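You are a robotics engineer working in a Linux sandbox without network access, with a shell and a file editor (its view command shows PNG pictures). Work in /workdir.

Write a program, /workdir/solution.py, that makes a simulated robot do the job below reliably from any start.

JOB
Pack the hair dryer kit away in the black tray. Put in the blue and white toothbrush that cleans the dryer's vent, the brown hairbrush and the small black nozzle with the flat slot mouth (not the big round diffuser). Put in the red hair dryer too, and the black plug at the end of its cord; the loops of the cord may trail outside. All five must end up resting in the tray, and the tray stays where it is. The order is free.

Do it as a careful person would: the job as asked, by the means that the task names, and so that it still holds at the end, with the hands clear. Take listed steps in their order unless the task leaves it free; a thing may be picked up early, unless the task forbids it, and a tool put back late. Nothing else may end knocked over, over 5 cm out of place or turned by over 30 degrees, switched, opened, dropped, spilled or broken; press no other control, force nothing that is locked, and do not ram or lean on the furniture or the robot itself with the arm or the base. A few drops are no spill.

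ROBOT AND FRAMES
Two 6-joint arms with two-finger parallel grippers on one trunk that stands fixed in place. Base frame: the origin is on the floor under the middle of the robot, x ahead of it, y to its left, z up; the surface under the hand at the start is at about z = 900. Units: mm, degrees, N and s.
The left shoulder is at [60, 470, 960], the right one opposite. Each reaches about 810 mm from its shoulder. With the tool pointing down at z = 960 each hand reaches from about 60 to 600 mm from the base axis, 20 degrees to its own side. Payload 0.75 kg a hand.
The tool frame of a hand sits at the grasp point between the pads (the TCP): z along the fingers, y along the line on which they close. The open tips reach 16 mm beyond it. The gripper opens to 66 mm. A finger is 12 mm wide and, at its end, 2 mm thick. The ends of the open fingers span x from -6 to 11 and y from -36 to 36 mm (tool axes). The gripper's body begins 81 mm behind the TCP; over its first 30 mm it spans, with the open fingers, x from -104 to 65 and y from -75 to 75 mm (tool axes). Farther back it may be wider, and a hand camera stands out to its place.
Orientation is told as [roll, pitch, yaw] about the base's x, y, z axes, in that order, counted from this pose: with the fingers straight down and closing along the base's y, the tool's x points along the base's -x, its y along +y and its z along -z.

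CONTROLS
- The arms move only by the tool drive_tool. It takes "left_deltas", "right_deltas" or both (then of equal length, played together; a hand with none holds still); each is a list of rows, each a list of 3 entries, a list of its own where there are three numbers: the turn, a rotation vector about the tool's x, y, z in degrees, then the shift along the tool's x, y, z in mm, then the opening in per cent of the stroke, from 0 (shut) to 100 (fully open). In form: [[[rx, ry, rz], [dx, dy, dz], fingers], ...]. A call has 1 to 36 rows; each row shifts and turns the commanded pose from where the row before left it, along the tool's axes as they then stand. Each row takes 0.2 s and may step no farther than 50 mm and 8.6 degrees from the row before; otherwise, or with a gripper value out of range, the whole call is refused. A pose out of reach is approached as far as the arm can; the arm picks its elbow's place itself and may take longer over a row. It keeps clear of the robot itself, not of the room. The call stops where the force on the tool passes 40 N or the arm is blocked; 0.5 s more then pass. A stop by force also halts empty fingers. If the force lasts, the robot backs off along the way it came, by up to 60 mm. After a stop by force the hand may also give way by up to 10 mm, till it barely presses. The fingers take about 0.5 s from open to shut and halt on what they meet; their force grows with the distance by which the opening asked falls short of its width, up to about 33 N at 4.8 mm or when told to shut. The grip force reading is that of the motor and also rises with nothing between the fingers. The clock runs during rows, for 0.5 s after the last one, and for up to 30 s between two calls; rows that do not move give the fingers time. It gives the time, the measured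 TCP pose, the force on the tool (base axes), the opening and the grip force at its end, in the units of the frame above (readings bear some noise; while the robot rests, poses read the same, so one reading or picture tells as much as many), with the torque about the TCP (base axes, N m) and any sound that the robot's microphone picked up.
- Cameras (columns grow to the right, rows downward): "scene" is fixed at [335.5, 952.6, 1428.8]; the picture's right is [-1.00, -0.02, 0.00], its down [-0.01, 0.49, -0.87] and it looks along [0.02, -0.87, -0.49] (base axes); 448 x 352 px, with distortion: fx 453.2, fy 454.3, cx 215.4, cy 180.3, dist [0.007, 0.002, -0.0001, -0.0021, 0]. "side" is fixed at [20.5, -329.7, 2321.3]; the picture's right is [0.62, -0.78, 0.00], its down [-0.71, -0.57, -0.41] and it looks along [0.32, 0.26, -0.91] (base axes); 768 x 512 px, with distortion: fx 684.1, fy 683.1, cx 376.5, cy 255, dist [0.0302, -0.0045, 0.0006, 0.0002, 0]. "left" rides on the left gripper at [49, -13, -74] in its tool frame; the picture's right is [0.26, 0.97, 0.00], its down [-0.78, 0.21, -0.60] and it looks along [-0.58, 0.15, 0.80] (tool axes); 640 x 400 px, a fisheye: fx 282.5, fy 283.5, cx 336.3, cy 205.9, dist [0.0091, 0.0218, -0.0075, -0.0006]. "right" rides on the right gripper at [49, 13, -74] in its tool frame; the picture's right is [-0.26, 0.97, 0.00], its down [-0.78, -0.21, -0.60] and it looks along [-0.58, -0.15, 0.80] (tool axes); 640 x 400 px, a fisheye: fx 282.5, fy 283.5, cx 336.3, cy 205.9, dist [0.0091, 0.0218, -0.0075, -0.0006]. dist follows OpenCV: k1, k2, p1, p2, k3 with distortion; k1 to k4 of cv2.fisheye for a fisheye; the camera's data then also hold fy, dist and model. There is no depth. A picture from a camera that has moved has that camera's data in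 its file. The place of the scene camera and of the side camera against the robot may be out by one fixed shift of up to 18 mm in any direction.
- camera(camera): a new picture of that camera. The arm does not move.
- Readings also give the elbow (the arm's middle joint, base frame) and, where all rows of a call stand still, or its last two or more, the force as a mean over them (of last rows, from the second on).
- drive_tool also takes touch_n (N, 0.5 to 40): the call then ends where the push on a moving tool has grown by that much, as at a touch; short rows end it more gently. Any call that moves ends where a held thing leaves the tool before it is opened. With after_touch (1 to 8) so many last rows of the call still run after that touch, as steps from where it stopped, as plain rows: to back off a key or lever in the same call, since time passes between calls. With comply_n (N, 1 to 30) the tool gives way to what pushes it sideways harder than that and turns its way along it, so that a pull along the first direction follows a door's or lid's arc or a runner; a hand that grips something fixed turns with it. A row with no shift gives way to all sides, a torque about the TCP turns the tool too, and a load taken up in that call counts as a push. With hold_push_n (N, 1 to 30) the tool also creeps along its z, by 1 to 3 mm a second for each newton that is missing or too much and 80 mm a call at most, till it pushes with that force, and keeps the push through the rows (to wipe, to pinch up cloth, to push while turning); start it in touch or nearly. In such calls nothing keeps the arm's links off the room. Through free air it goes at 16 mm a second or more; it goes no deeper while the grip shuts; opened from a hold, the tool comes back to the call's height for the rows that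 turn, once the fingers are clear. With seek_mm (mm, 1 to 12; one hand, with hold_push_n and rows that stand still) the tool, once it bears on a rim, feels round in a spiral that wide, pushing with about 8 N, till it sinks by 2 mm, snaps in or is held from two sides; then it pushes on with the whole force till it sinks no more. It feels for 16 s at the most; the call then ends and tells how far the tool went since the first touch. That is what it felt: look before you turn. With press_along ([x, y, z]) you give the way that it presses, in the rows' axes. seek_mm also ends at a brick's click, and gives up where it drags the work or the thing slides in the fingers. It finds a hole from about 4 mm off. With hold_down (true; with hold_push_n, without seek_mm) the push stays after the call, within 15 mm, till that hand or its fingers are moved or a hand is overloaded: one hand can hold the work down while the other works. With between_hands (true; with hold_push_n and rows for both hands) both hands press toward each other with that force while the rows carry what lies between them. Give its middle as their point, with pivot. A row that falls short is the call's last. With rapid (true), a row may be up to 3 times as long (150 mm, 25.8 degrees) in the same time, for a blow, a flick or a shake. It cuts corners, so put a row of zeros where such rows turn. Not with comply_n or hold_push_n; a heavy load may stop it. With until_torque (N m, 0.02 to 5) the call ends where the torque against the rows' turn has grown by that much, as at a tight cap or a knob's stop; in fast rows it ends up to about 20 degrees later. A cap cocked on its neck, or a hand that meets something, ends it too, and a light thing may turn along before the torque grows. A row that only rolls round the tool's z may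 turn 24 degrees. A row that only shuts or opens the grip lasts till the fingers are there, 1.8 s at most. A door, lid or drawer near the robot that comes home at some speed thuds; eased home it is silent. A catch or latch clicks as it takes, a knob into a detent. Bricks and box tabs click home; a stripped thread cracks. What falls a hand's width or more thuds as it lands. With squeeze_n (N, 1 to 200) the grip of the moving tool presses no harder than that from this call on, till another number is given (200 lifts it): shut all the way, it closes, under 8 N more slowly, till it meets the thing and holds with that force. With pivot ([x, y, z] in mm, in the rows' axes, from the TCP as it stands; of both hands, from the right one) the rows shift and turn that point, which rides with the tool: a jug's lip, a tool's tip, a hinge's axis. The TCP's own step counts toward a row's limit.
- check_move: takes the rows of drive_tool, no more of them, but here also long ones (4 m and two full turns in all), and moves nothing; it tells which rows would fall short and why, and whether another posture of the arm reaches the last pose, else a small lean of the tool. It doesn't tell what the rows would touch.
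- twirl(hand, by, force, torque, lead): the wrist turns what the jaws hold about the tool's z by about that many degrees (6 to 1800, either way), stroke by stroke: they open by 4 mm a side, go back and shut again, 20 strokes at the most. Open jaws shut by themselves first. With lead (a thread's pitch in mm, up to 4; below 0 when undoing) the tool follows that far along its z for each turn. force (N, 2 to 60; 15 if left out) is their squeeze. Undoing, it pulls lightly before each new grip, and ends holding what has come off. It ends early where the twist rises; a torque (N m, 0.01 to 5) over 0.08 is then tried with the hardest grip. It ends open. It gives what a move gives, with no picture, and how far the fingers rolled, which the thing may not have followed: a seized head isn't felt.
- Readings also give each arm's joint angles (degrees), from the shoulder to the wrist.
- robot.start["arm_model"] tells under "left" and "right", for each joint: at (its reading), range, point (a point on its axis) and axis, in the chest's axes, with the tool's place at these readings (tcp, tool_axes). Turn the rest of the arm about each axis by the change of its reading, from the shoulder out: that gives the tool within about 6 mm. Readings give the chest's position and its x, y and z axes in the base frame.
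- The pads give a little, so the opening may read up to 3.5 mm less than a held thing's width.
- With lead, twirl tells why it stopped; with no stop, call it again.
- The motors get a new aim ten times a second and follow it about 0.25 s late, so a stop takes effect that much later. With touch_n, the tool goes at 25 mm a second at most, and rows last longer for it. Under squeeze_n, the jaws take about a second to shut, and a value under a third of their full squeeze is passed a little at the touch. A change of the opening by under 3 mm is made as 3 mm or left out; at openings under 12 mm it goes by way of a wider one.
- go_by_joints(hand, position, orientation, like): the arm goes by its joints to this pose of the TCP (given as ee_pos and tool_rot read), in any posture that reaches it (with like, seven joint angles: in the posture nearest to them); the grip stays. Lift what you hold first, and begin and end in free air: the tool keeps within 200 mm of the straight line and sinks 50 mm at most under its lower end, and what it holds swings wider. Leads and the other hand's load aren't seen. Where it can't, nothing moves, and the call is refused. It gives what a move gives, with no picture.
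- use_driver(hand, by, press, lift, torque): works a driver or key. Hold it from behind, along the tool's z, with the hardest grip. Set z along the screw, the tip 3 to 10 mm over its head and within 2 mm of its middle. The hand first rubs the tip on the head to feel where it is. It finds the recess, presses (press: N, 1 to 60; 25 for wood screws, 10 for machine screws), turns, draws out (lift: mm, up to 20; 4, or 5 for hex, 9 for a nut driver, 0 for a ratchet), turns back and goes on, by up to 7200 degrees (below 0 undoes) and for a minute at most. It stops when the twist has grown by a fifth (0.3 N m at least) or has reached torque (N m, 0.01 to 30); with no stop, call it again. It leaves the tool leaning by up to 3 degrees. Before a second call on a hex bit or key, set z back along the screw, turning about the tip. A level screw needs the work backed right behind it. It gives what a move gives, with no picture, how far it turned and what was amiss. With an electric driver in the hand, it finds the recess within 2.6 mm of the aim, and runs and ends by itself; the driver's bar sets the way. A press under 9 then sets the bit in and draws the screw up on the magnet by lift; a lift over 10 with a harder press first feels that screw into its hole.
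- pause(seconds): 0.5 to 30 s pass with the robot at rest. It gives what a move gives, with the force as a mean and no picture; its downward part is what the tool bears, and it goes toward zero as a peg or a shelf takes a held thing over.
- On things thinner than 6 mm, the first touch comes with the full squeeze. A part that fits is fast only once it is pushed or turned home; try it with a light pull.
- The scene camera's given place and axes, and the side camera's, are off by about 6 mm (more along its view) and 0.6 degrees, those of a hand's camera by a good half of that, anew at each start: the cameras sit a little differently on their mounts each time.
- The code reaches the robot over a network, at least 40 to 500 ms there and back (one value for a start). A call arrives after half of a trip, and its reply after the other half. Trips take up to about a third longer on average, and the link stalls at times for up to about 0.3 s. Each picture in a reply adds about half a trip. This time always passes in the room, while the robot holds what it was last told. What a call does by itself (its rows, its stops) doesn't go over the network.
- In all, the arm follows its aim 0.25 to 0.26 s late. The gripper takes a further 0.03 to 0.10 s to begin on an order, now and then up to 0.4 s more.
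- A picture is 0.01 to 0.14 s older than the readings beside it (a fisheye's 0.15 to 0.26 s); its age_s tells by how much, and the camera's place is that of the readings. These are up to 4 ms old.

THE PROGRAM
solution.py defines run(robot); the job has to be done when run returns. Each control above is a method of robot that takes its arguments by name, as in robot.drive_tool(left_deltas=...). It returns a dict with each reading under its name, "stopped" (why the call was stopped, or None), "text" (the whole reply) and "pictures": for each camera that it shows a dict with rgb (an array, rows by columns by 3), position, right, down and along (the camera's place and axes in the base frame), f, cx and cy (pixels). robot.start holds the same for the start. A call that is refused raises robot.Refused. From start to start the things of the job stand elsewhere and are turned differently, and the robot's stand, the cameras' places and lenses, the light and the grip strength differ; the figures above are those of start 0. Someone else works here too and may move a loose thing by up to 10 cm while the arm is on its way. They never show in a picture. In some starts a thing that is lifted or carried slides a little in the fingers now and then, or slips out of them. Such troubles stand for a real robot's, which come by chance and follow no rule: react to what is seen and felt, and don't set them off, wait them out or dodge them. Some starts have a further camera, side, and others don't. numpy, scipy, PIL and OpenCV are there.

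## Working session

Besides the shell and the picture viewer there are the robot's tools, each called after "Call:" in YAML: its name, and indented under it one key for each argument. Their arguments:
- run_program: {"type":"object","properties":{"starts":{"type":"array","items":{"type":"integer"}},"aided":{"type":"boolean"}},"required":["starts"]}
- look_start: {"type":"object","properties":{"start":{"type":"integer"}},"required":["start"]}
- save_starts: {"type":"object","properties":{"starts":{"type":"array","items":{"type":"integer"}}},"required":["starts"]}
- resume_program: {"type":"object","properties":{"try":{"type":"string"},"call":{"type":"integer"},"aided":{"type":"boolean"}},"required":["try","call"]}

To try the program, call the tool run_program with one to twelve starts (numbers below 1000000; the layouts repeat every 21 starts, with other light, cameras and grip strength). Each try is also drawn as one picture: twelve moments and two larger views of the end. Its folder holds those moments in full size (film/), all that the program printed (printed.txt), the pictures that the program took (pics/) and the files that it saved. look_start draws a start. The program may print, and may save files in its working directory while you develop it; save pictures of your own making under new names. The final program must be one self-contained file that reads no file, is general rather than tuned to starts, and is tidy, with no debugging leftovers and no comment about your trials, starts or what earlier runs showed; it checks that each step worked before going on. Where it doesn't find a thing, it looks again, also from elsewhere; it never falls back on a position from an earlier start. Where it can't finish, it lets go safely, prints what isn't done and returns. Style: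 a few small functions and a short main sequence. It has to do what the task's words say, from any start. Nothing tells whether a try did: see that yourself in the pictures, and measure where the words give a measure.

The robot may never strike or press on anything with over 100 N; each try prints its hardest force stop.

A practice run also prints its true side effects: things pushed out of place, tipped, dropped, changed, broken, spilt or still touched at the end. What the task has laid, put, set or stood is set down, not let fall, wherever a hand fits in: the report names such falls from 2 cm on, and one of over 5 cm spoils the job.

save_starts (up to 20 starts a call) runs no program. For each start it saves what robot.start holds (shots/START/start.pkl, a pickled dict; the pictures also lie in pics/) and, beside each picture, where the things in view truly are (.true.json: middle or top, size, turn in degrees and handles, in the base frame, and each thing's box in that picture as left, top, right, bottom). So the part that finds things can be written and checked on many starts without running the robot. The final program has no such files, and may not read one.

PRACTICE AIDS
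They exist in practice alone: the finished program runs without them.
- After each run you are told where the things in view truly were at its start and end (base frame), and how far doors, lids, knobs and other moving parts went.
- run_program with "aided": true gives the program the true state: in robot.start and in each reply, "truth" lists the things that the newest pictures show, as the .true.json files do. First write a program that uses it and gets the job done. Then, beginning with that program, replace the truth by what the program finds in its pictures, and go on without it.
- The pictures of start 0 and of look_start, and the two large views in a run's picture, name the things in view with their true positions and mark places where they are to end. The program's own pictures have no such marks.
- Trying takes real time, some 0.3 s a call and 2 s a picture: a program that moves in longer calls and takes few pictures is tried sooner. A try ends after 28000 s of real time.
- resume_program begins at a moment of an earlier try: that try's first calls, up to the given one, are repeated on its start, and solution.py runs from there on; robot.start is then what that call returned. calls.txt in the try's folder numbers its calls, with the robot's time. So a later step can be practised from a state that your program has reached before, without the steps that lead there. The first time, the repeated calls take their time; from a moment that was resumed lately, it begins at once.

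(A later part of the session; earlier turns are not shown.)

```bash
cd /workdir; ls; ls src dev; wc -l src/* dev/*; cat src/a_shapes.py src/b_arm.py
```

```text
dev
pics
runs
shots
solution.py
src
start0
v
dev:
base.py
c1.py
cal.pkl
e1.py
e2.py
e3.py
e4.py
e5.py
f1.py
fit1.pkl
fit1.py
fit2.pkl
fit2.py
fit3.py
geo.py
kin.py
lib.py
ls_starts.py
m1.py
m2.py
max_left_0.npy
max_left_2.npy
max_left_5.npy
max_left_6.npy
max_right_0.npy
max_right_2.npy
max_right_5.npy
max_right_6.npy
p1.py
sheet.py
sidebird.py
spy.py
t1.py
t2.py
t3.py
t4.py
truth.py

src:
a_shapes.py
b_arm.py
c_vision.py
d_plan.py
e_handle.py
      109 src/a_shapes.py
      134 src/b_arm.py
      129 src/c_vision.py
      141 src/d_plan.py
       68 src/e_handle.py
       96 dev/base.py
       18 dev/c1.py
        8 dev/cal.pkl
       21 dev/e1.py
       20 dev/e2.py
       35 dev/e3.py
       19 dev/e4.py
       15 dev/e5.py
       25 dev/f1.py
   659208 dev/fit1.pkl
       59 dev/fit1.py
       13 dev/fit2.pkl
       59 dev/fit2.py
       12 dev/fit3.py
       43 dev/geo.py
       12 dev/kin.py
       27 dev/lib.py
       11 dev/ls_starts.py
       34 dev/m1.py
       23 dev/m2.py
    15321 dev/max_left_0.npy
    15998 dev/max_left_2.npy
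    16145 dev/max_left_5.npy
    16175 dev/max_left_6.npy
    15789 dev/max_right_0.npy
    15627 dev/max_right_2.npy
    15329 dev/max_right_5.npy
    15361 dev/max_right_6.npy
       25 dev/p1.py
       18 dev/sheet.py
        8 dev/sidebird.py
       22 dev/spy.py
       14 dev/t1.py
       11 dev/t2.py
       19 dev/t3.py
       24 dev/t4.py
       13 dev/truth.py
   786238 total
"""Packs the hair dryer kit into the black tray, guided by the two hand cameras.

Lengths are in mm and angles in degrees, in the base frame. A thing lies at a place (x, y, yaw);
a hand is at a pose (x, y, z, yaw, lean, roll).
"""
from collections import namedtuple
from dataclasses import dataclass, replace
from itertools import product

import cv2
import numpy as np
from scipy.optimize import least_squares
from scipy.spatial.transform import Rotation

COUNTER, FLOOR, RIM = 900., 907., 920.   # heights of the counter, the tray's floor and its rim
TRAY = np.array([185., 135.])            # half sizes of the tray, outside
INSIDE = TRAY - 10
STROKE = 66.
DOWN = np.diag([-1., 1., -1.])


# ---------------------------------------------------------------- the things

def part(colour, *ellipsoids):
    """A convex part of one colour, as points on ellipsoids (centre, half sizes) that span it."""
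    ball = np.array([[np.cos(a) * np.cos(e), np.sin(a) * np.cos(e), np.sin(e)]
                     for a in np.radians(range(0, 360, 30)) for e in np.radians(range(-90, 91, 45))])
    return colour, np.vstack([e[:3] + ball * e[3:] for e in np.array(ellipsoids, float)])


@dataclass(eq=False)
class Thing:
    """Its frame has the origin under the grasp point; the fingers close across the first axis."""
    name: str
    parts: list
    grip: tuple                # the TCP's height over what it lies on, the width held, the opening to come with
    roll: int = 8              # how far the hand may be rolled to the side
    slides: tuple = (0,)       # how far along it the grasp may be shifted
    turns: tuple = (0, 180)    # the hand's yaws against it
    yaws: tuple = (0, 360, 10)   # the range of its yaws in the tray
    wish: object = lambda self, x, y, yaw: 0


DRYER = Thing('hair dryer', [
    part('red', (58, 30, 36, 35, 34, 35), (58, 0, 35, 36, 20, 35), (58, -110, 22, 22, 2, 22)),
    part('dark', (14, 0, 27, 8, 19, 17), (-60, 0, 13, 9, 15, 13)),
    part('dark', (-70, 0, 11, 3, 5, 5), (-80, 0, 8, 3, 4, 4))],
    (25, 32, 60), roll=16, yaws=(60, 111, 5), wish=lambda x, y, yaw: ((yaw - 85) / 12) ** 2 + np.abs(y + 30) / 20)
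PLUG = Thing('plug', [
    part('dark', (-13, 0, 8, 2, 9, 6), (11, 0, 9, 1, 14, 8)),
    part('dark', (14, -11, 9, 4, 6, 9), (14, 11, 9, 4, 6, 9)),
    part('dark', (-33, 0, 6, 1, 4.5, 4.5), (-15, 0, 8, 1, 6.5, 6)),
    part(None, (22, 0, 9, 2, 8, 3), (33, 0, 9, 2, 8, 3))],
    (16, 25, 44), roll=12, yaws=(80, 201, 10), wish=lambda x, y, yaw: ((yaw - 120) / 40) ** 2 + ((y + 70) / 20) ** 2 + ((x - 50) / 25) ** 2)
TOOTHBRUSH = Thing('toothbrush', [
    part('blue', (-44, 0, 5, 1, 7.5, 5), (27, 0, 5, 3, 5.5, 4)),
    part('pale', (-65, 0, 5, 7, 7, 5), (-46, 0, 5, 1, 7, 5)),
    part('pale', (32, 0, 5, 2, 5, 3), (110, 0, 8, 6, 6, 8))],
    (15, 13, 36), slides=(0, -30, 20), wish=lambda x, y, yaw: 0)
NOZZLE = Thing('nozzle', [
    part('dark', (0, 0, 1, 24, 24, 1), (0, 0, 12, 24, 24, 1), (-26, 0, 54, 6, 7, 2), (26, 0, 54, 6, 7, 2))],
    (19, 48, 66), turns=(0, 180, 25, -25, 155, -155), yaws=(0, 360, 30), wish=lambda x, y, yaw: 0)
HAIRBRUSH = Thing('hairbrush', [
    part('brown', (-74, 0, 9, 13, 13, 9), (10, 0, 9, 5, 11, 9)),
    part('brown', (10, 0, 9, 3, 11, 8), (45, 0, 9, 10, 28, 9), (85, 0, 9, 20, 32, 9), (118, 0, 9, 28, 28, 9)),
    part('dark', (68, 0, 21, 20, 24, 5), (118, 0, 21, 22, 24, 5)),
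    part(None, (70, 0, 38, 10, 18, 4), (125, 0, 38, 10, 18, 4))],
    (18, 22, 48), slides=(0, -20), wish=lambda x, y, yaw: 0)


def wrap(angle):
    return (angle + 180) % 360 - 180


def from_frame(place, points):
    """Points (x, y, ...) given in the frame of a place, as seen from outside it. Broadcasts."""
    place, points = np.asarray(place, float), np.asarray(points, float)
    xy = place[..., 0] + 1j * place[..., 1] + np.exp(1j * np.radians(place[..., 2])) * (points[..., 0] + 1j * points[..., 1])
    rest = np.broadcast_to(points[..., 2:], xy.shape + (points.shape[-1] - 2,))
    return np.concatenate([np.stack([xy.real, xy.imag], -1), rest], -1)


def to_frame(place, points):
    """The inverse of from_frame, for one place."""
    points = np.array(points, float)
    points[..., :2] -= place[:2]
    return from_frame((0, 0, -place[2]), points)


def footprint(thing):
    """Points round the outlines of a thing's parts, seen from above."""
    hulls = [cv2.convexHull(points[:, :2].astype(np.float32)) for _, points in thing.parts]
    corners = [cv2.approxPolyDP(hull, 1.5, True)[:, 0] for hull in hulls]
    return np.vstack([np.linspace(a, b, int(np.linalg.norm(b - a) / 15) + 1, endpoint=False)
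                      for c in corners for a, b in zip(c, np.roll(c, 1, 0))])


def rim_gap(tray, points):
    """How far points lie inside the tray's rim; below 0 if they are beyond it."""
    over = np.abs(to_frame(tray, points)[..., :2]) - (INSIDE - 12)
    return 12 - np.linalg.norm(np.maximum(over, 0), axis=-1) - np.minimum(over.max(-1), 0)


def rest_height(tray, place):
    return FLOOR if rim_gap(tray, place[:2]) > 0 else COUNTER


def fill(picture, points, value):
    cv2.fillConvexPoly(picture, cv2.convexHull(np.int32(np.round(points * 16))), value, shift=4)


# ---------------------------------------------------------------- the arms

class Trouble(Exception):
    """A step did not go as planned; it can be tried again."""


def tool_axes(pose):
    """The tool's axes (as columns) at poses: leaned forward, rolled to the side, then turned."""
    (cy, cl, cr), (sy, sl, sr) = (f(np.radians(np.moveaxis(pose[..., 3:], -1, 0))) for f in (np.cos, np.sin))
    axes = [(-cl, sl * sr, -sl * cr), (0 * cr, cr, sr), (sl, cl * sr, -cl * cr)]
    return np.stack([np.stack([cy * x - sy * y, sy * x + cy * y, z], -1) for x, y, z in axes], -1)


def backed(pose, distance):
    """The pose drawn back along the fingers."""
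    return pose - np.r_[distance * tool_axes(pose)[:, 2], 0, 0, 0]


def raised(pose, height):
    return pose + np.array([0, 0, height, 0, 0, 0])


def rotation(vector):
    return cv2.Rodrigues(np.radians(vector))[0]


def turn_between(first, second):
    return Rotation.from_matrix(first.T @ second).as_rotvec(degrees=True)


class Arm:
    """One arm. Its poses are true ones: the calibrated offsets are added to the joints' readings."""
    JOINTS = [0, 1, 3, 4, 5, 6]
    WRIST = 200.     # from the wrist to the TCP

    def __init__(self, robot, name):
        self.robot, self.name = robot, name
        model, chest = robot.start['arm_model'][name], np.array(robot.start['chest position'])
        self.zero, self.axes, points = (np.array(model[key])[self.JOINTS] for key in ('at', 'axis', 'point'))
        self.points, self.tcp, self.tool = points + chest, model['tcp'] + chest, np.array(model['tool_axes']).T
        self.shoulder = self.points[1]
        self.side = np.sign(self.shoulder[1])
        self.errors = np.zeros(12)   # offsets of the six joints, turn and shift of the camera on its mount
        self.way = np.zeros(6)       # the direction in which each joint was last driven
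        self.opening = STROKE
        self.read(robot.start)

    def read(self, reply):
        self.joints = np.array(reply[self.name + '_joint angles'])[self.JOINTS]
        self.width = reply[self.name + '_gripper_width']

    def chain(self, joints):
        """The tool's axes and place at these joint angles, and how they change with them."""
        turn, shift, axes, points = np.eye(3), np.zeros(3), [], []
        for axis, point, angle in zip(self.axes, self.points, joints - self.zero):
            axes.append(turn @ axis)
            points.append(turn @ point + shift)
            turn = turn @ rotation(axis * angle)
            shift = points[-1] - turn @ point
        tcp = turn @ self.tcp + shift
        return turn @ self.tool, tcp, np.hstack([np.radians(np.cross(axes, tcp - points)), axes]).T

    def solve(self, pose, joints):
        """The joint readings, near the given ones, at which the hand is at the pose."""
        wanted = tool_axes(pose)
        for _ in range(6):
            axes, tcp, slopes = self.chain(joints + self.errors[:6])
            miss = np.r_[pose[:3] - tcp, axes @ turn_between(axes, wanted)]
            joints = joints + np.clip(np.linalg.lstsq(slopes, miss, rcond=None)[0], -10, 10)
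        return joints

    @property
    def pose(self):
        axes, tcp, _ = self.chain(self.joints + self.errors[:6])
        lean, roll, yaw = Rotation.from_matrix(axes @ DOWN).as_euler('yxz', degrees=True)
        return np.r_[tcp, yaw, -lean, roll]

    def wrist(self, pose):
        """The wrist's place, from the shoulder."""
        return pose[..., :3] - self.WRIST * tool_axes(pose)[..., 2] - self.shoulder

    def twist(self, pose):
        """The hand's yaw against the arm's own bearing."""
        wrist = self.wrist(pose)
        return wrap(pose[..., 3] - np.degrees(np.arctan2(wrist[..., 1], wrist[..., 0])))

    def within_reach(self, pose, reach=585):
        """The pose, drawn in toward the shoulder as far as needed."""
        wrist = self.wrist(pose)
        scale = np.sqrt(reach ** 2 - wrist[2] ** 2) / np.linalg.norm(wrist[:2])
        return pose + np.r_[min(scale - 1, 0) * wrist[:2], 0, 0, 0, 0]

    def path(self, start, goal, step):
        """Poses up to the goal: the wrist goes straight and its last joint stays within its range."""
        change = goal - start
        change[3] = wrap(change[3])
        change[3] += 360 * np.round((self.twist(goal) - self.twist(start) - change[3]) / 360)
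        count = int(np.ceil((np.linalg.norm(change[:3]) + 5 * np.linalg.norm(change[3:]) + 1e-6) / step))
        shares = np.linspace(0, 1, count + 1)[1:, None]
        poses = start + shares * change
        poses[:, :2] += (self.wrist(start) * (1 - shares) + self.wrist(goal) * shares - self.wrist(poses))[:, :2]
        return poses

    def drive(self, rows):
        for first in range(0, len(rows), 36):
            reply = self.robot.drive_tool(**{self.name + '_deltas': [
                [list(map(float, turn)), list(map(float, shift)), float(100 * self.opening / STROKE)]
                for turn, shift in rows[first:first + 36]]})
            self.read(reply)
            if reply['stopped']:
                self.way = np.zeros(6)
                raise Trouble(f'the {self.name} arm stopped: {reply["stopped"]}')

    def move(self, goal, step=35):
        """Goes to the pose. Where a joint turns round, the lag that friction gives it is taken up first."""
        start = self.pose
        play = np.array([.12, .3 + .0012 * np.linalg.norm(start[:2] - self.shoulder[:2]), .48, .1, .25, .2])
        joints, aims = self.joints, [self.joints + self.way * play]
        for pose in self.path(start, goal, step):
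            ahead = self.solve(pose, joints)
            way = np.where(np.abs(ahead - joints) > .04, np.sign(ahead - joints), self.way)
            if (way != self.way).any():
                aims.append(joints + way * play)
            joints, self.way = ahead, way
            aims.append(joints + way * play)
        aims = [self.chain(aim) for aim in aims]
        self.drive([(turn_between(a[0], b[0]), a[0].T @ (b[1] - a[1])) for a, b in zip(aims, aims[1:])])
        return np.linalg.norm(self.pose[:3] - goal[:3])

    def set_fingers(self, opening):
        self.opening = opening
        self.drive([(np.zeros(3), np.zeros(3))] * 2)
```

```bash
cd /workdir; cat src/c_vision.py src/d_plan.py
```

```text
# ---------------------------------------------------------------- seeing

# Where the open fingers show in the left hand's picture; in the right hand's they are mirrored.
FINGERS = [[(-40, 150), (30, 128), (110, 133), (264, 108), (268, 165), (215, 260), (170, 370), (140, 400), (-40, 400)],
           [(400, 185), (420, 148), (545, 226), (600, 236), (630, 270), (680, 400), (423, 400), (416, 280)]]


def soft(value):
    return np.clip(value, -1, 1)


class View:
    """A picture of a hand camera, with how much each pixel looks like each colour (-1 to 1)."""

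    def __init__(self, arm, picture):
        self.arm, self.joints, self.picture = arm, arm.joints, picture
        self.centre, self.focal = np.array([picture['cx'], picture['cy']]), np.array([picture['f'], picture['fy']])
        self.lens = np.r_[picture['dist'][::-1], 1]
        clear = np.zeros(picture['rgb'].shape[:2], np.uint8)
        cv2.circle(clear, tuple(map(int, self.centre)), 316, 1, -1)
        for finger in np.array(FINGERS[:1]), np.array(FINGERS[1:]):
            cv2.fillPoly(clear, finger if arm.side > 0 else finger * [-1, 1] + [674, 0], 0)
        self.clear = cv2.erode(clear, np.ones((3, 3)), borderValue=0) > 0
        rgb = cv2.GaussianBlur(picture['rgb'].astype(np.float32), (0, 0), .8)
        seen = rgb[self.clear]
        white = np.median(seen[seen.sum(1) > .7 * np.percentile(seen.sum(1), 97)], 0)
        self.light = (rgb / white).mean(2)
        red, green, blue = np.moveaxis(np.log(rgb / white + .06), 2, 0)
        warm, yellow = red - green, green - blue
        self.colours = {
            'red': soft(np.minimum(warm - .4, .3 * warm + .05 - yellow) / .1),
            'brown': soft(np.minimum(np.minimum(warm - .2, yellow - .1), yellow - .3 * warm) / .07),
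            'blue': soft((blue - red - .4) / .15),
            'dark': soft(np.minimum(.45 - self.light, .25 - np.abs(red - blue)) / .08),
            'pale': soft(np.minimum(self.light - .4, .45 - np.abs(red - blue)) / .08)}

    def camera(self, errors=None):
        """The camera's true axes and place."""
        errors = self.arm.errors if errors is None else errors
        (read_axes, read_tcp, _), (axes, tcp, _) = self.arm.chain(self.joints), self.arm.chain(self.joints + errors[:6])
        mount = read_axes.T @ np.array([self.picture[key] for key in ('right', 'down', 'along')]).T
        offset = read_axes.T @ (self.picture['position'] - read_tcp)
        return axes @ rotation(errors[6:9]) @ mount, tcp + axes @ (offset + errors[9:])

    def pixels(self, points):
        axes, eye = self.camera()
        rays = (points - eye) @ axes
        across = np.linalg.norm(rays[..., :2], axis=-1, keepdims=True) + 1e-9
        angle = np.arctan2(across, rays[..., 2:])
        return self.centre + self.focal * rays[..., :2] / across * angle * np.polyval(self.lens, angle ** 2)

    def rays(self, pixels):
        flat = (pixels - self.centre) / self.focal
        angle = bent = np.linalg.norm(flat, axis=-1, keepdims=True) + 1e-9
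        for _ in range(5):
            angle = bent / np.polyval(self.lens, angle ** 2)
        return np.concatenate([flat / bent * np.sin(angle), np.cos(angle)], -1)

    def from_above(self, layers, grid):
        """Layers of the picture as they fall on a grid of points; zero where nothing is seen."""
        pixels = self.pixels(grid).astype(np.float32)
        return [cv2.remap(np.float32(layer * self.clear), pixels, None, cv2.INTER_LINEAR) for layer in layers]

    def dark_borders(self):
        """Rays to the borders of large dark areas, and to points just beyond them."""
        dark = cv2.morphologyEx(np.uint8(self.light < .45), cv2.MORPH_OPEN, np.ones((13, 13)))
        border = (cv2.dilate(dark, np.ones((3, 3))) > dark) & (self.light > .45) & (cv2.erode(np.uint8(self.clear), np.ones((9, 9))) > 0)
        rows, columns = (index[::3] for index in np.nonzero(border))
        light = cv2.GaussianBlur(self.light, (0, 0), 2)
        outward = np.stack([slope[rows, columns] for slope in np.gradient(light)[::-1]], -1)
        outward /= np.linalg.norm(outward, axis=1, keepdims=True) + 1e-9
        pixels = np.c_[columns, rows] - outward / 2
        return self.rays(np.stack([pixels, pixels + 2 * outward]))


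def grid_round(centre, half, cell, height):
    steps = np.arange(-int(half / cell), int(half / cell) + 1) * cell
    return np.stack(np.broadcast_arrays(centre[0] + steps, centre[1] + steps[:, None], height), -1)


def on_plane(eye, rays, height):
    return eye + rays * (height - eye[2]) / np.minimum(rays[..., 2:], -.05)


def spot_tray(views):
    """The rough place of the tray: a dark oblong of its size with the light counter round it."""
    grid = grid_round((480, 0), 700, 8, RIM)
    dark = sum(view.from_above([soft((.45 - view.light) / .1)], grid)[0] for view in views)
    dark, best = soft(dark / 2), (-np.inf, None)
    for yaw in range(-90, 90, 5):
        gap = rim_gap((0, 0, yaw), grid_round((0, 0), 280, 8, 0))
        score = cv2.filter2D(dark, -1, np.select([gap > 50, gap > 0, gap > -20, gap > -50], [.3, 1, 0, -1]), borderType=cv2.BORDER_CONSTANT)
        best = max(best, (score.max(), (*grid.reshape(-1, 3)[score.argmax(), :2], yaw)))
    return np.array(best[1])


def outline_miss(view, rays, tray, errors):
    """By how many pixels rays pass inside the tray's outline."""
    axes, eye = view.camera(errors)
    gap = np.maximum(*(rim_gap(tray, on_plane(eye, rays @ axes.T, height)) for height in (COUNTER, RIM - 3)))
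    distance = np.linalg.norm(on_plane(eye, rays @ axes.T, RIM) - eye, axis=-1)
    return (gap + 10) * 280 * (eye[2] - RIM) ** .5 / distance ** 1.5


def fit_tray(views, tray, tray_spread, error_spread):
    """Fits the tray's place and the errors of the views' arms, each known to its spread, to the tray's outline.

    Sets the arms' errors; gives the place and, for each view, how many points of the outline agree."""
    arms = list({view.arm: None for view in views})
    prior = np.concatenate([tray] + [arm.errors for arm in arms])
    spread = np.concatenate([tray_spread] + [error_spread] * len(arms))
    borders = [view.dark_borders() for view in views]

    def misses(shift, borders):
        values = prior + shift * spread
        errors = dict(zip(arms, values[3:].reshape(-1, 12)))
        return [outline_miss(view, rays, values[:3], errors[view.arm]) for view, rays in zip(views, borders)]

    shift = np.zeros(len(prior))
    for gate in (50, 30, 18, 10, 5, 3):
        near = [rays[0][(np.abs(at) < gate) & (at - beyond > .8)] for rays, (at, beyond) in zip(borders, misses(shift, borders))]
        scale = gate / 3
        shift = least_squares(lambda s: np.r_[np.arctan(np.concatenate(misses(s, near)) / scale), s * 2], shift, max_nfev=8).x
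    values = prior + shift * spread
    for arm, errors in zip(arms, values[3:].reshape(-1, 12)):
        arm.errors = errors
    return values[:3], [np.sum(np.abs(miss) < 1.5) for miss in misses(shift, near)]


# ---------------------------------------------------------------- planning

class Relief:
    """A map of how high the counter, the tray and the things on them stand."""
    CORNER, CELL, CELLS = np.array([100., -800.]), 2., (850, 400)

    def __init__(self, tray, lying):
        grid = np.stack(np.meshgrid(*map(np.arange, self.CELLS[::-1])), -1) * self.CELL + self.CORNER
        gap = rim_gap(tray, grid)
        self.heights = np.select([gap > 0, gap > -11], [FLOOR, RIM], COUNTER).astype(np.float32)
        for thing, place in lying:
            for _, points in thing.parts:
                layer = np.zeros_like(self.heights)
                fill(layer, (from_frame(place, points[:, :2]) - self.CORNER) / self.CELL,
                     rest_height(tray, place) + points[:, 2].max())
                self.heights = np.maximum(self.heights, layer)

    def sample(self, layer, points):
        cells = np.clip(np.round((points[..., :2] - self.CORNER) / self.CELL), 0, np.array(self.CELLS[::-1]) - 1).astype(int)
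        return layer[cells[..., 1], cells[..., 0]]

    def height(self, points, margin):
        """The greatest height within the margin round each point."""
        size = 2 * int(margin / self.CELL) + 1
        return self.sample(cv2.dilate(self.heights, cv2.getStructuringElement(cv2.MORPH_ELLIPSE, (size, size))), points)

    def room(self, points):
        """How far the tray's floor is free round each point."""
        return self.sample(self.CELL * cv2.distanceTransform(np.uint8(self.heights == FLOOR), cv2.DIST_L2, 5), points)


def hand_points(poses, opening):
    """The corners of the fingers, the gripper's body and its cameras."""
    corners = [(x, opening / 2 + y, z) for xs, y, z in (((-6, 11), 3, 16), ((-9, 12), 9, 2), ((-12, 14), 16, -15), ((-16, 16), 26, -40))
               for x in xs] + [(-25, 75, -81), (25, 75, -81), (65, 25, -72), (-60, 30, -81), (-104, 30, -81)]
    corners = np.array(corners + [(x, -y, z) for x, y, z in corners])
    return poses[..., None, :3] + corners @ np.swapaxes(tool_axes(poses), -1, -2)


def hand_at(place, grasps, height):
    """The hand's poses for grasps (slide, height, turn, lean, roll) of a thing at a place. Broadcasts."""
    slide, above, turn, lean, roll = np.moveaxis(grasps, -1, 0)
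    x, y = np.moveaxis(from_frame(place, np.stack([slide, 0 * slide], -1)), -1, 0)
    return np.stack(np.broadcast_arrays(x, y, height + above, place[..., 2] + turn, lean, roll), -1)


def grasps_of(thing):
    """The ways to hold a thing with the fingertips above what it lies on, and a cost for each."""
    height, _, opening = thing.grip
    grasps = np.array(list(product(thing.slides, [0], thing.turns, range(-25, 36, 5), range(-thing.roll, thing.roll + 1, 4))), float)
    lowest = hand_points(hand_at(np.zeros(3), grasps, 0), opening)[..., 2].min(-1)
    grasps[:, 1] = np.maximum(height - 16 * (1 - np.cos(np.radians(grasps[:, 3]))), min(height - 16, 2) - lowest)
    slide, _, turn, lean, roll = grasps.T
    return grasps, np.abs(slide) / 12 + np.abs(wrap(2 * turn)) / 25 + (lean / np.where(lean > 0, 14, 10)) ** 2 + (roll / 7) ** 2


def reach_cost(arm, poses):
    """What speaks against poses for which the arm has to stretch, with the room to lift from them."""
    stretch = np.linalg.norm(arm.wrist(raised(poses, 35)), axis=-1)
    return (np.maximum(stretch - 565, 0) / 9) ** 2 + 1e3 * (stretch > 598)


def hand_cost(arm, poses, opening, relief, surface):
    """What speaks against having the hand at these poses: the arm's limits, or things in its way."""
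    cost, points = reach_cost(arm, poses) + 1e3 * (np.abs(arm.twist(poses)) > 160), hand_points(poses, opening)
    for margin, weight in ((0, 100), (4, 8), (8, 3), (14, 1)):
        height = relief.height(points, margin)
        cost = cost + weight * ((height > surface) & (height + margin > points[..., 2])).any(-1)
    return cost


def crowding(room):
    return (np.maximum(24 - room, 0) / 5) ** 2


class Choices:
    """The grasps with which a thing can be taken from where it lies, and the places in the tray for it."""

    def __init__(self, thing, place, tray, others, arms):
        self.thing, self.relief, surface = thing, Relief(tray, others), rest_height(tray, place)
        barrel = [(replace(thing, parts=thing.parts[:1]), place)] if thing is DRYER else []
        grasps, cost = grasps_of(thing)
        self.grasps = {}
        for arm in arms:
            total = cost + hand_cost(arm, hand_at(place, grasps, surface), thing.grip[2], Relief(tray, others + barrel), surface)
            good = [i for i in np.argsort(total) if total[i] < 100][:200]
            if good:
                self.grasps[arm] = grasps[good], total[good]
        slots = np.array(list(product(range(-150, 151, 10), range(-100, 101, 10), range(*thing.yaws))), float)
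        places = from_frame(tray, slots) + [0, 0, tray[2]]
        outlines = from_frame(places[:, None], footprint(thing))
        room = self.relief.room(outlines).min(-1)
        self.places, self.outlines = places[room > 4], outlines[room > 4]
        if not self.grasps or not len(self.places):
            raise Trouble(f'no way to bring the {thing.name} into the tray')
        self.place_cost = (crowding(room) + thing.wish(*slots.T))[room > 4]
        self.cost = self.place_cost + np.min([(cost + reach_cost(arm, hand_at(self.places[:, None], grasps, FLOOR))).min(1)
                                              for arm, (grasps, cost) in self.grasps.items()], 0)


def arrange(choices, tray):
    """Books a place for each thing by moving them in turn; gives the first thing's cost for crowding the rest."""
    corner, random = tray[:2] - 220, np.random.default_rng(0)
    cells = [np.int32((c.outlines - corner) / 2) for c in choices]

    def crowded(k, booked):
        free = np.ones((220, 220), np.uint8)
        for other in booked.keys() - {k}:
            for _, points in choices[other].thing.parts:
                fill(free, (from_frame(choices[other].places[booked[other]], points[:, :2]) - corner) / 2, 0)
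        room = cv2.distanceTransform(free, cv2.DIST_L2, 3) - cv2.distanceTransform(1 - free, cv2.DIST_L2, 3)
        return crowding(2 * np.minimum(room, 99)[cells[k][..., 1], cells[k][..., 0]].min(-1))

    def attempt():
        booked = {}
        for noise in (8, 2, 0, 0):
            for k in random.permutation(len(choices)):
                booked[k] = np.argmin(choices[k].cost + crowded(k, booked) + noise * random.gumbel(size=len(cells[k])))
        return sum(choices[k].cost[i] + crowded(k, booked)[i] / 2 for k, i in booked.items()), booked

    return crowded(0, min((attempt() for _ in range(15 * len(choices) - 14)), key=lambda found: found[0])[1])


Plan = namedtuple('Plan', 'cost arm grasp goal')


def plan_move(todo, where, tray, arms):
    """The best arm, grasp and place in the tray for the first thing to do, leaving room for the rest."""
    choices = [Choices(thing, where[thing], tray, [(t, p) for t, p in where.items() if t is not thing], arms) for thing in todo]
    own, extra = choices[0], arrange(choices, tray)
    best, plans = np.argsort(own.cost + extra)[:300], []
    for arm, (grasps, cost) in own.grasps.items():
        puts = hand_at(own.places[best, None], grasps, FLOOR)
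        total = cost + (own.place_cost + extra)[best, None] + hand_cost(arm, puts, own.thing.grip[1] + 14, own.relief, FLOOR)
        i, j = np.unravel_index(total.argmin(), total.shape)
        plans.append(Plan(total[i, j], arm, grasps[j], own.places[best[i]]))
    if not any(plan.cost < 200 for plan in plans):
        raise Trouble(f'no way to bring the {own.thing.name} into the tray')
    return min(plans, key=lambda plan: plan.cost)
```

```bash
cd /workdir; cat src/e_handle.py dev/lib.py dev/truth.py dev/m1.py dev/m2.py dev/spy.py dev/c1.py
```

```text
# ---------------------------------------------------------------- handling

SAFE = 1025.   # the TCP's height between jobs


def above(arm, pose):
    """The pose drawn back to the safe height."""
    return arm.within_reach(backed(pose, max(SAFE - pose[2], 0) / -tool_axes(pose)[2, 2]))


def travel(arm, goal):
    """Takes the empty hand up, over to the goal and down to it."""
    if arm.pose[2] < SAFE - 15:
        arm.move(above(arm, arm.pose), step=20)
    arm.opening = STROKE
    arm.move(above(arm, goal))
    if goal[2] < SAFE:
        arm.move(goal, step=20)


def park(arm):
    travel(arm, np.r_[arm.shoulder[:2] + [230, 60 * arm.side], 1100, 0, 0, 0])


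def take(arm, thing, pose):
    """Comes down round a thing in steps that correct each other, and shuts the fingers on it."""
    arm.opening = thing.grip[2]
    for distance in (32, 18, 7, 0):
        miss = arm.move(backed(pose, distance), step=8)
        trace('   take', distance, arm.pose - backed(pose, distance))
        if distance < 30 and miss > 12:
            raise Trouble(f'the fingers met something over the {thing.name}')
    arm.set_fingers(0)
    trace('   width', arm.width)
    check_hold(arm, thing)


def check_hold(arm, thing):
    if not .45 * thing.grip[1] < arm.width < thing.grip[1] + 12:
        raise Trouble(f'the {thing.name} is not in the fingers')


def carry_height(arm, thing, plan, relief, start):
    """The height of the TCP at which the thing and the hand clear all that lies on their way."""
    poses = arm.path(start, hand_at(plan.goal, plan.grasp, FLOOR), 15)
    places = poses[:, [0, 1, 3]] - [0, 0, plan.grasp[2]]
    under = relief.height(from_frame(places[:, None], footprint(thing) - [plan.grasp[0], 0]), 12).max()
    points = hand_points(poses, thing.grip[1])
    return max(under + plan.grasp[1], (relief.height(points, 12) - points[..., 2] + poses[:, 2:3]).max()) + 18


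def bring(arm, thing, plan, relief):
    """Lifts the held thing just clear of what is in its way, carries it over and sets it down."""
    start, put = arm.pose, hand_at(plan.goal, plan.grasp, FLOOR)
    height = carry_height(arm, thing, plan, relief, start)
    lifted, over = raised(start, height - start[2]), raised(put, height - put[2])
    trace('   height', height - start[2])
    for pose in (raised(start, 15), lifted, *arm.path(lifted, over, 110), raised(put, 18), raised(put, 8), raised(put, 2), raised(put, -2)):
        arm.move(arm.within_reach(pose, 598), step=20 if pose[2] > height - 1 else 8)
        trace('   bring', pose[:3], arm.pose - pose, arm.width)
        check_hold(arm, thing)


def let_go(arm):
    arm.set_fingers(min(arm.width + 14, STROKE))
    arm.move(backed(arm.pose, 30), step=10)
import sys,glob,json,pickle,time; sys.path.insert(0,'/workdir/dev')
for _f in sorted(glob.glob('/workdir/src/[a-e]_*.py'))+['/workdir/dev/truth.py']: exec(compile(open(_f).read(),_f,'exec'))
from sheet import sheet
np.set_printoptions(linewidth=200,suppress=True,precision=1)
def save(fn,rgb): cv2.imwrite(fn,np.ascontiguousarray(rgb[...,::-1]))
class Fake:
    def __init__(s,start): s.start=start
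def shot(s):
    d=pickle.load(open(f'/workdir/shots/{s}/start.pkl','rb')); th=[]
    for f in glob.glob(f'/workdir/shots/{s}/pics/*.true.json'): th+=json.load(open(f))['things']
    P=true_places(th)
    if 'hair dryer' not in P or 'plug' not in P:
        c=np.array([t for t in th if t['name']=='hair dryer'][0]['centre'][:2]); P['hair dryer']=np.r_[c+[22.5,21.4],-57.5]; P['plug']=np.r_[c+[-227,296],180]
    return d,P
def load(d):
    """views of a run: (view, truth places at that time)"""
    L=pickle.load(open(f'/workdir/runs/{d}/log.pkl','rb')); st=L[0][-1]; arms={n:Arm(Fake(st),n) for n in('left','right')}
    s=int(d.split('start')[1]); P=dict(shot(s%21)[1]); out=[]
    for e in L[1:]:
        r=e[-1]
        if 'left_ee_pos' in r:
            for a in arms.values(): a.read(r)
        if 'truth' in r and r.get('pictures'): P.update(true_places(r['truth']))
        for c,p in r.get('pictures',{}).items():
            if c in arms: out.append((View(arms[c],p),dict(P)))
    return arms,out
ERR=np.array([1.5,.6,.6,3,3,3,.35,.35,.35,2.5,2.5,2.5])


def true_places(things):
    T = {t['name']: t for t in things}; out = {}
    def at(t, yaw, u, v=0): return np.r_[from_frame((*t['centre'][:2], yaw), (u, v)), wrap(yaw)]
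    if 'accessory tray' in T: t = T['accessory tray']; out['tray'] = at(t, (t['yaw'] + 180) % 180 - 90, 0)
    if 'hair dryer switch' in T:
        t = T['hair dryer switch']; out['hair dryer'] = at(t, np.degrees(np.arctan2(t['axis'][1], t['axis'][0])) + 183.5, 13, -5)
    if 'hair dryer plug' in T: t = T['hair dryer plug']; out['plug'] = at(t, t['yaw'] + 88, 3)
    if 'toothbrush' in T: t = T['toothbrush']; out['toothbrush'] = at(t, t['yaw'], -22)
    if 'hairbrush' in T: t = T['hairbrush']; out['hairbrush'] = at(t, t['yaw'], -30)
    if 'concentrator nozzle' in T: t = T['concentrator nozzle']; out['nozzle'] = at(t, t['yaw'], 0)
    return out


KIT = [PLUG, DRYER, HAIRBRUSH, TOOTHBRUSH, NOZZLE]
def run(robot):
    arms = [Arm(robot, n) for n in ('left', 'right')]
    P = true_places(robot.start['truth'])
    def update(cam='side'):
        rep = robot.camera(camera=cam); P.update(true_places(rep['truth']))
        trace('  TRUE', cam, [(t['name'], t['centre'], t.get('yaw'), t.get('tilt')) for t in rep['truth'] if t['name'] in ('hair dryer', 'hair dryer plug', 'hairbrush', 'toothbrush', 'concentrator nozzle')])
    for a in arms: park(a)
    update()
    travel(arms[1], np.array([480, -330, 1060, -57, 10, 0.])); update('right')
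    for k, t in enumerate(KIT[:2]):
        where = {o: P[o.name] for o in KIT}
        plan = plan_move(KIT[k:], where, P['tray'], arms); arm = plan.arm
        trace(t.name, arm.name, plan.cost, 'at', where[t], 'grasp', plan.grasp, 'goal', plan.goal, to_frame(P['tray'], plan.goal))
        for a in arms:
            if a is not arm and abs(a.pose[1]) < 480: park(a)
        try:
            pick = hand_at(where[t], plan.grasp, COUNTER)
            travel(arm, backed(pick, 70)); update(arm.name)
            pick = hand_at(P[t.name], plan.grasp, COUNTER)
            take(arm, t, pick)
            bring(arm, t, plan, Relief(P['tray'], [(o, p) for o, p in where.items() if o is not t]))
        except Trouble as e:
            trace('TROUBLE', e)
        let_go(arm); travel(arm, backed(arm.pose, 60)); update(arm.name)
        park(arm)
        update()
    for a in arms: park(a)
    update()
    for p in ([0, 0, -60, 20],):
        travel(arms[0], arms[0].within_reach(np.r_[P['tray'][:2] + p[:2], 1070, p[2:], 0])); update('left')
    park(arms[0])


KIT = [DRYER, PLUG, HAIRBRUSH, TOOTHBRUSH, NOZZLE]
SURVEY = {
    'left': [(300, 130, 1110, 0, 10, 0), (400, 150, 1090, -75, 10, 0), (440, 230, 1090, -30, 20, 0), (430, 300, 1110, -90, 0, 0),
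             (330, 330, 1120, 0, 0, 0), (470, 400, 1090, 0, 15, 0), (420, 450, 1110, 90, 0, 0), (400, 200, 1090, 60, 0, 0)],
    'right': [(490, -400, 1080, 0, 20, 0), (440, -300, 1080, -50, 0, 0), (330, -150, 1100, 30, 10, 0), (400, -100, 1080, 75, 20, 0), (300, -30, 1080, 20, 25, 0), (380, -130, 1070, 130, 0, -10)]}
def run(robot):
    arms = [Arm(robot, n) for n in ('left', 'right')]
    P = true_places(robot.start['truth'])
    def update(cam='side'):
        rep = robot.camera(camera=cam); P.update(true_places(rep['truth']))
    park(arms[1])
    for a in arms:
        for p in SURVEY[a.name]:
            q = a.within_reach(np.array(p, float), 575); trace(p, q)
            travel(a, q); update(a.name)
        for t in (KIT[2:] if a.name == 'left' else KIT[:2]):
            grasps, cost = grasps_of(t); picks = hand_at(P[t.name], grasps, COUNTER)
            pick = picks[np.argmin(cost + reach_cost(a, picks) + 1e3 * (abs(a.twist(picks)) > 160))]
            trace(t.name, pick)
            travel(a, backed(pick, 100)); update(a.name); a.move(backed(pick, 65)); update(a.name)
        park(a)


import pickle as _pickle
_LOG = []
np.set_printoptions(suppress=True, linewidth=200)
_F = open('trace.txt', 'w')
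def trace(*a):
    import builtins
    builtins.print(*[np.round(x, 1) if isinstance(x, (np.ndarray, float, np.floating)) else x for x in a], file=_F, flush=True)
class _Spy:
    def __init__(s, robot):
        s._r = robot; s.start = robot.start; s.Refused = robot.Refused; _LOG.append(('start', {}, robot.start))
    def __getattr__(s, name):
        def call(**kw):
            rep = getattr(s._r, name)(**kw); _LOG.append((name, kw, rep)); return rep
        return call
_run = run
def run(robot):
    try: _run(_Spy(robot))
    except Exception:
        import traceback; trace(traceback.format_exc()); raise
    finally: _pickle.dump(_LOG, open('log.pkl', 'wb'))
from lib import *
from multiprocessing import Pool
def one(d):
    arms,V=load(d); P=V[0][1]; L=[v for v,_ in V if v.arm.name=='left'][:8]; R=[v for v,_ in V if v.arm.name=='right'][:6]
    t0=time.time(); t=spot_tray(L); txt=f'{d} true {P["tray"]} spot {t-P["tray"]} R {spot_tray(R)-P["tray"]}'
    t,n=fit_tray(L,t,[30,30,5],ERR); txt+=f' L {t-P["tray"]}'
    t,n=fit_tray(L+R,t,[30,30,5],ERR); txt+=f' both {t-P["tray"]} {[int(x) for x in n]} t{time.time()-t0:.0f}\n'
    for a in arms.values(): txt+=f'     {a.errors}\n'
    ims=[]
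    for v in L+R:
        im=v.picture['rgb'].copy(); rays=v.dark_borders()[0]; m=outline_miss(v,rays,t,None)
        ax,eye=v.camera()
        for u,k in zip(v.pixels(eye+rays@ax.T*100),m): cv2.circle(im,tuple(map(int,u)),2,(0,255,0) if abs(k)<1.5 else (255,160,0) if abs(k)<5 else (255,0,0),-1)
        ims.append(im)
    save(f'/workdir/v/cal{d[-3:]}.png',sheet(ims,4,400))
    return txt,(d,t,{n:a.errors for n,a in arms.items()})
if __name__=='__main__':
    R=Pool(2).map(one,sorted(x[14:] for x in glob.glob('/workdir/runs/010_*'))); print(''.join(r[0] for r in R)); pickle.dump({r[1][0]:r[1][1:] for r in R},open('/workdir/dev/cal.pkl','wb'))
```

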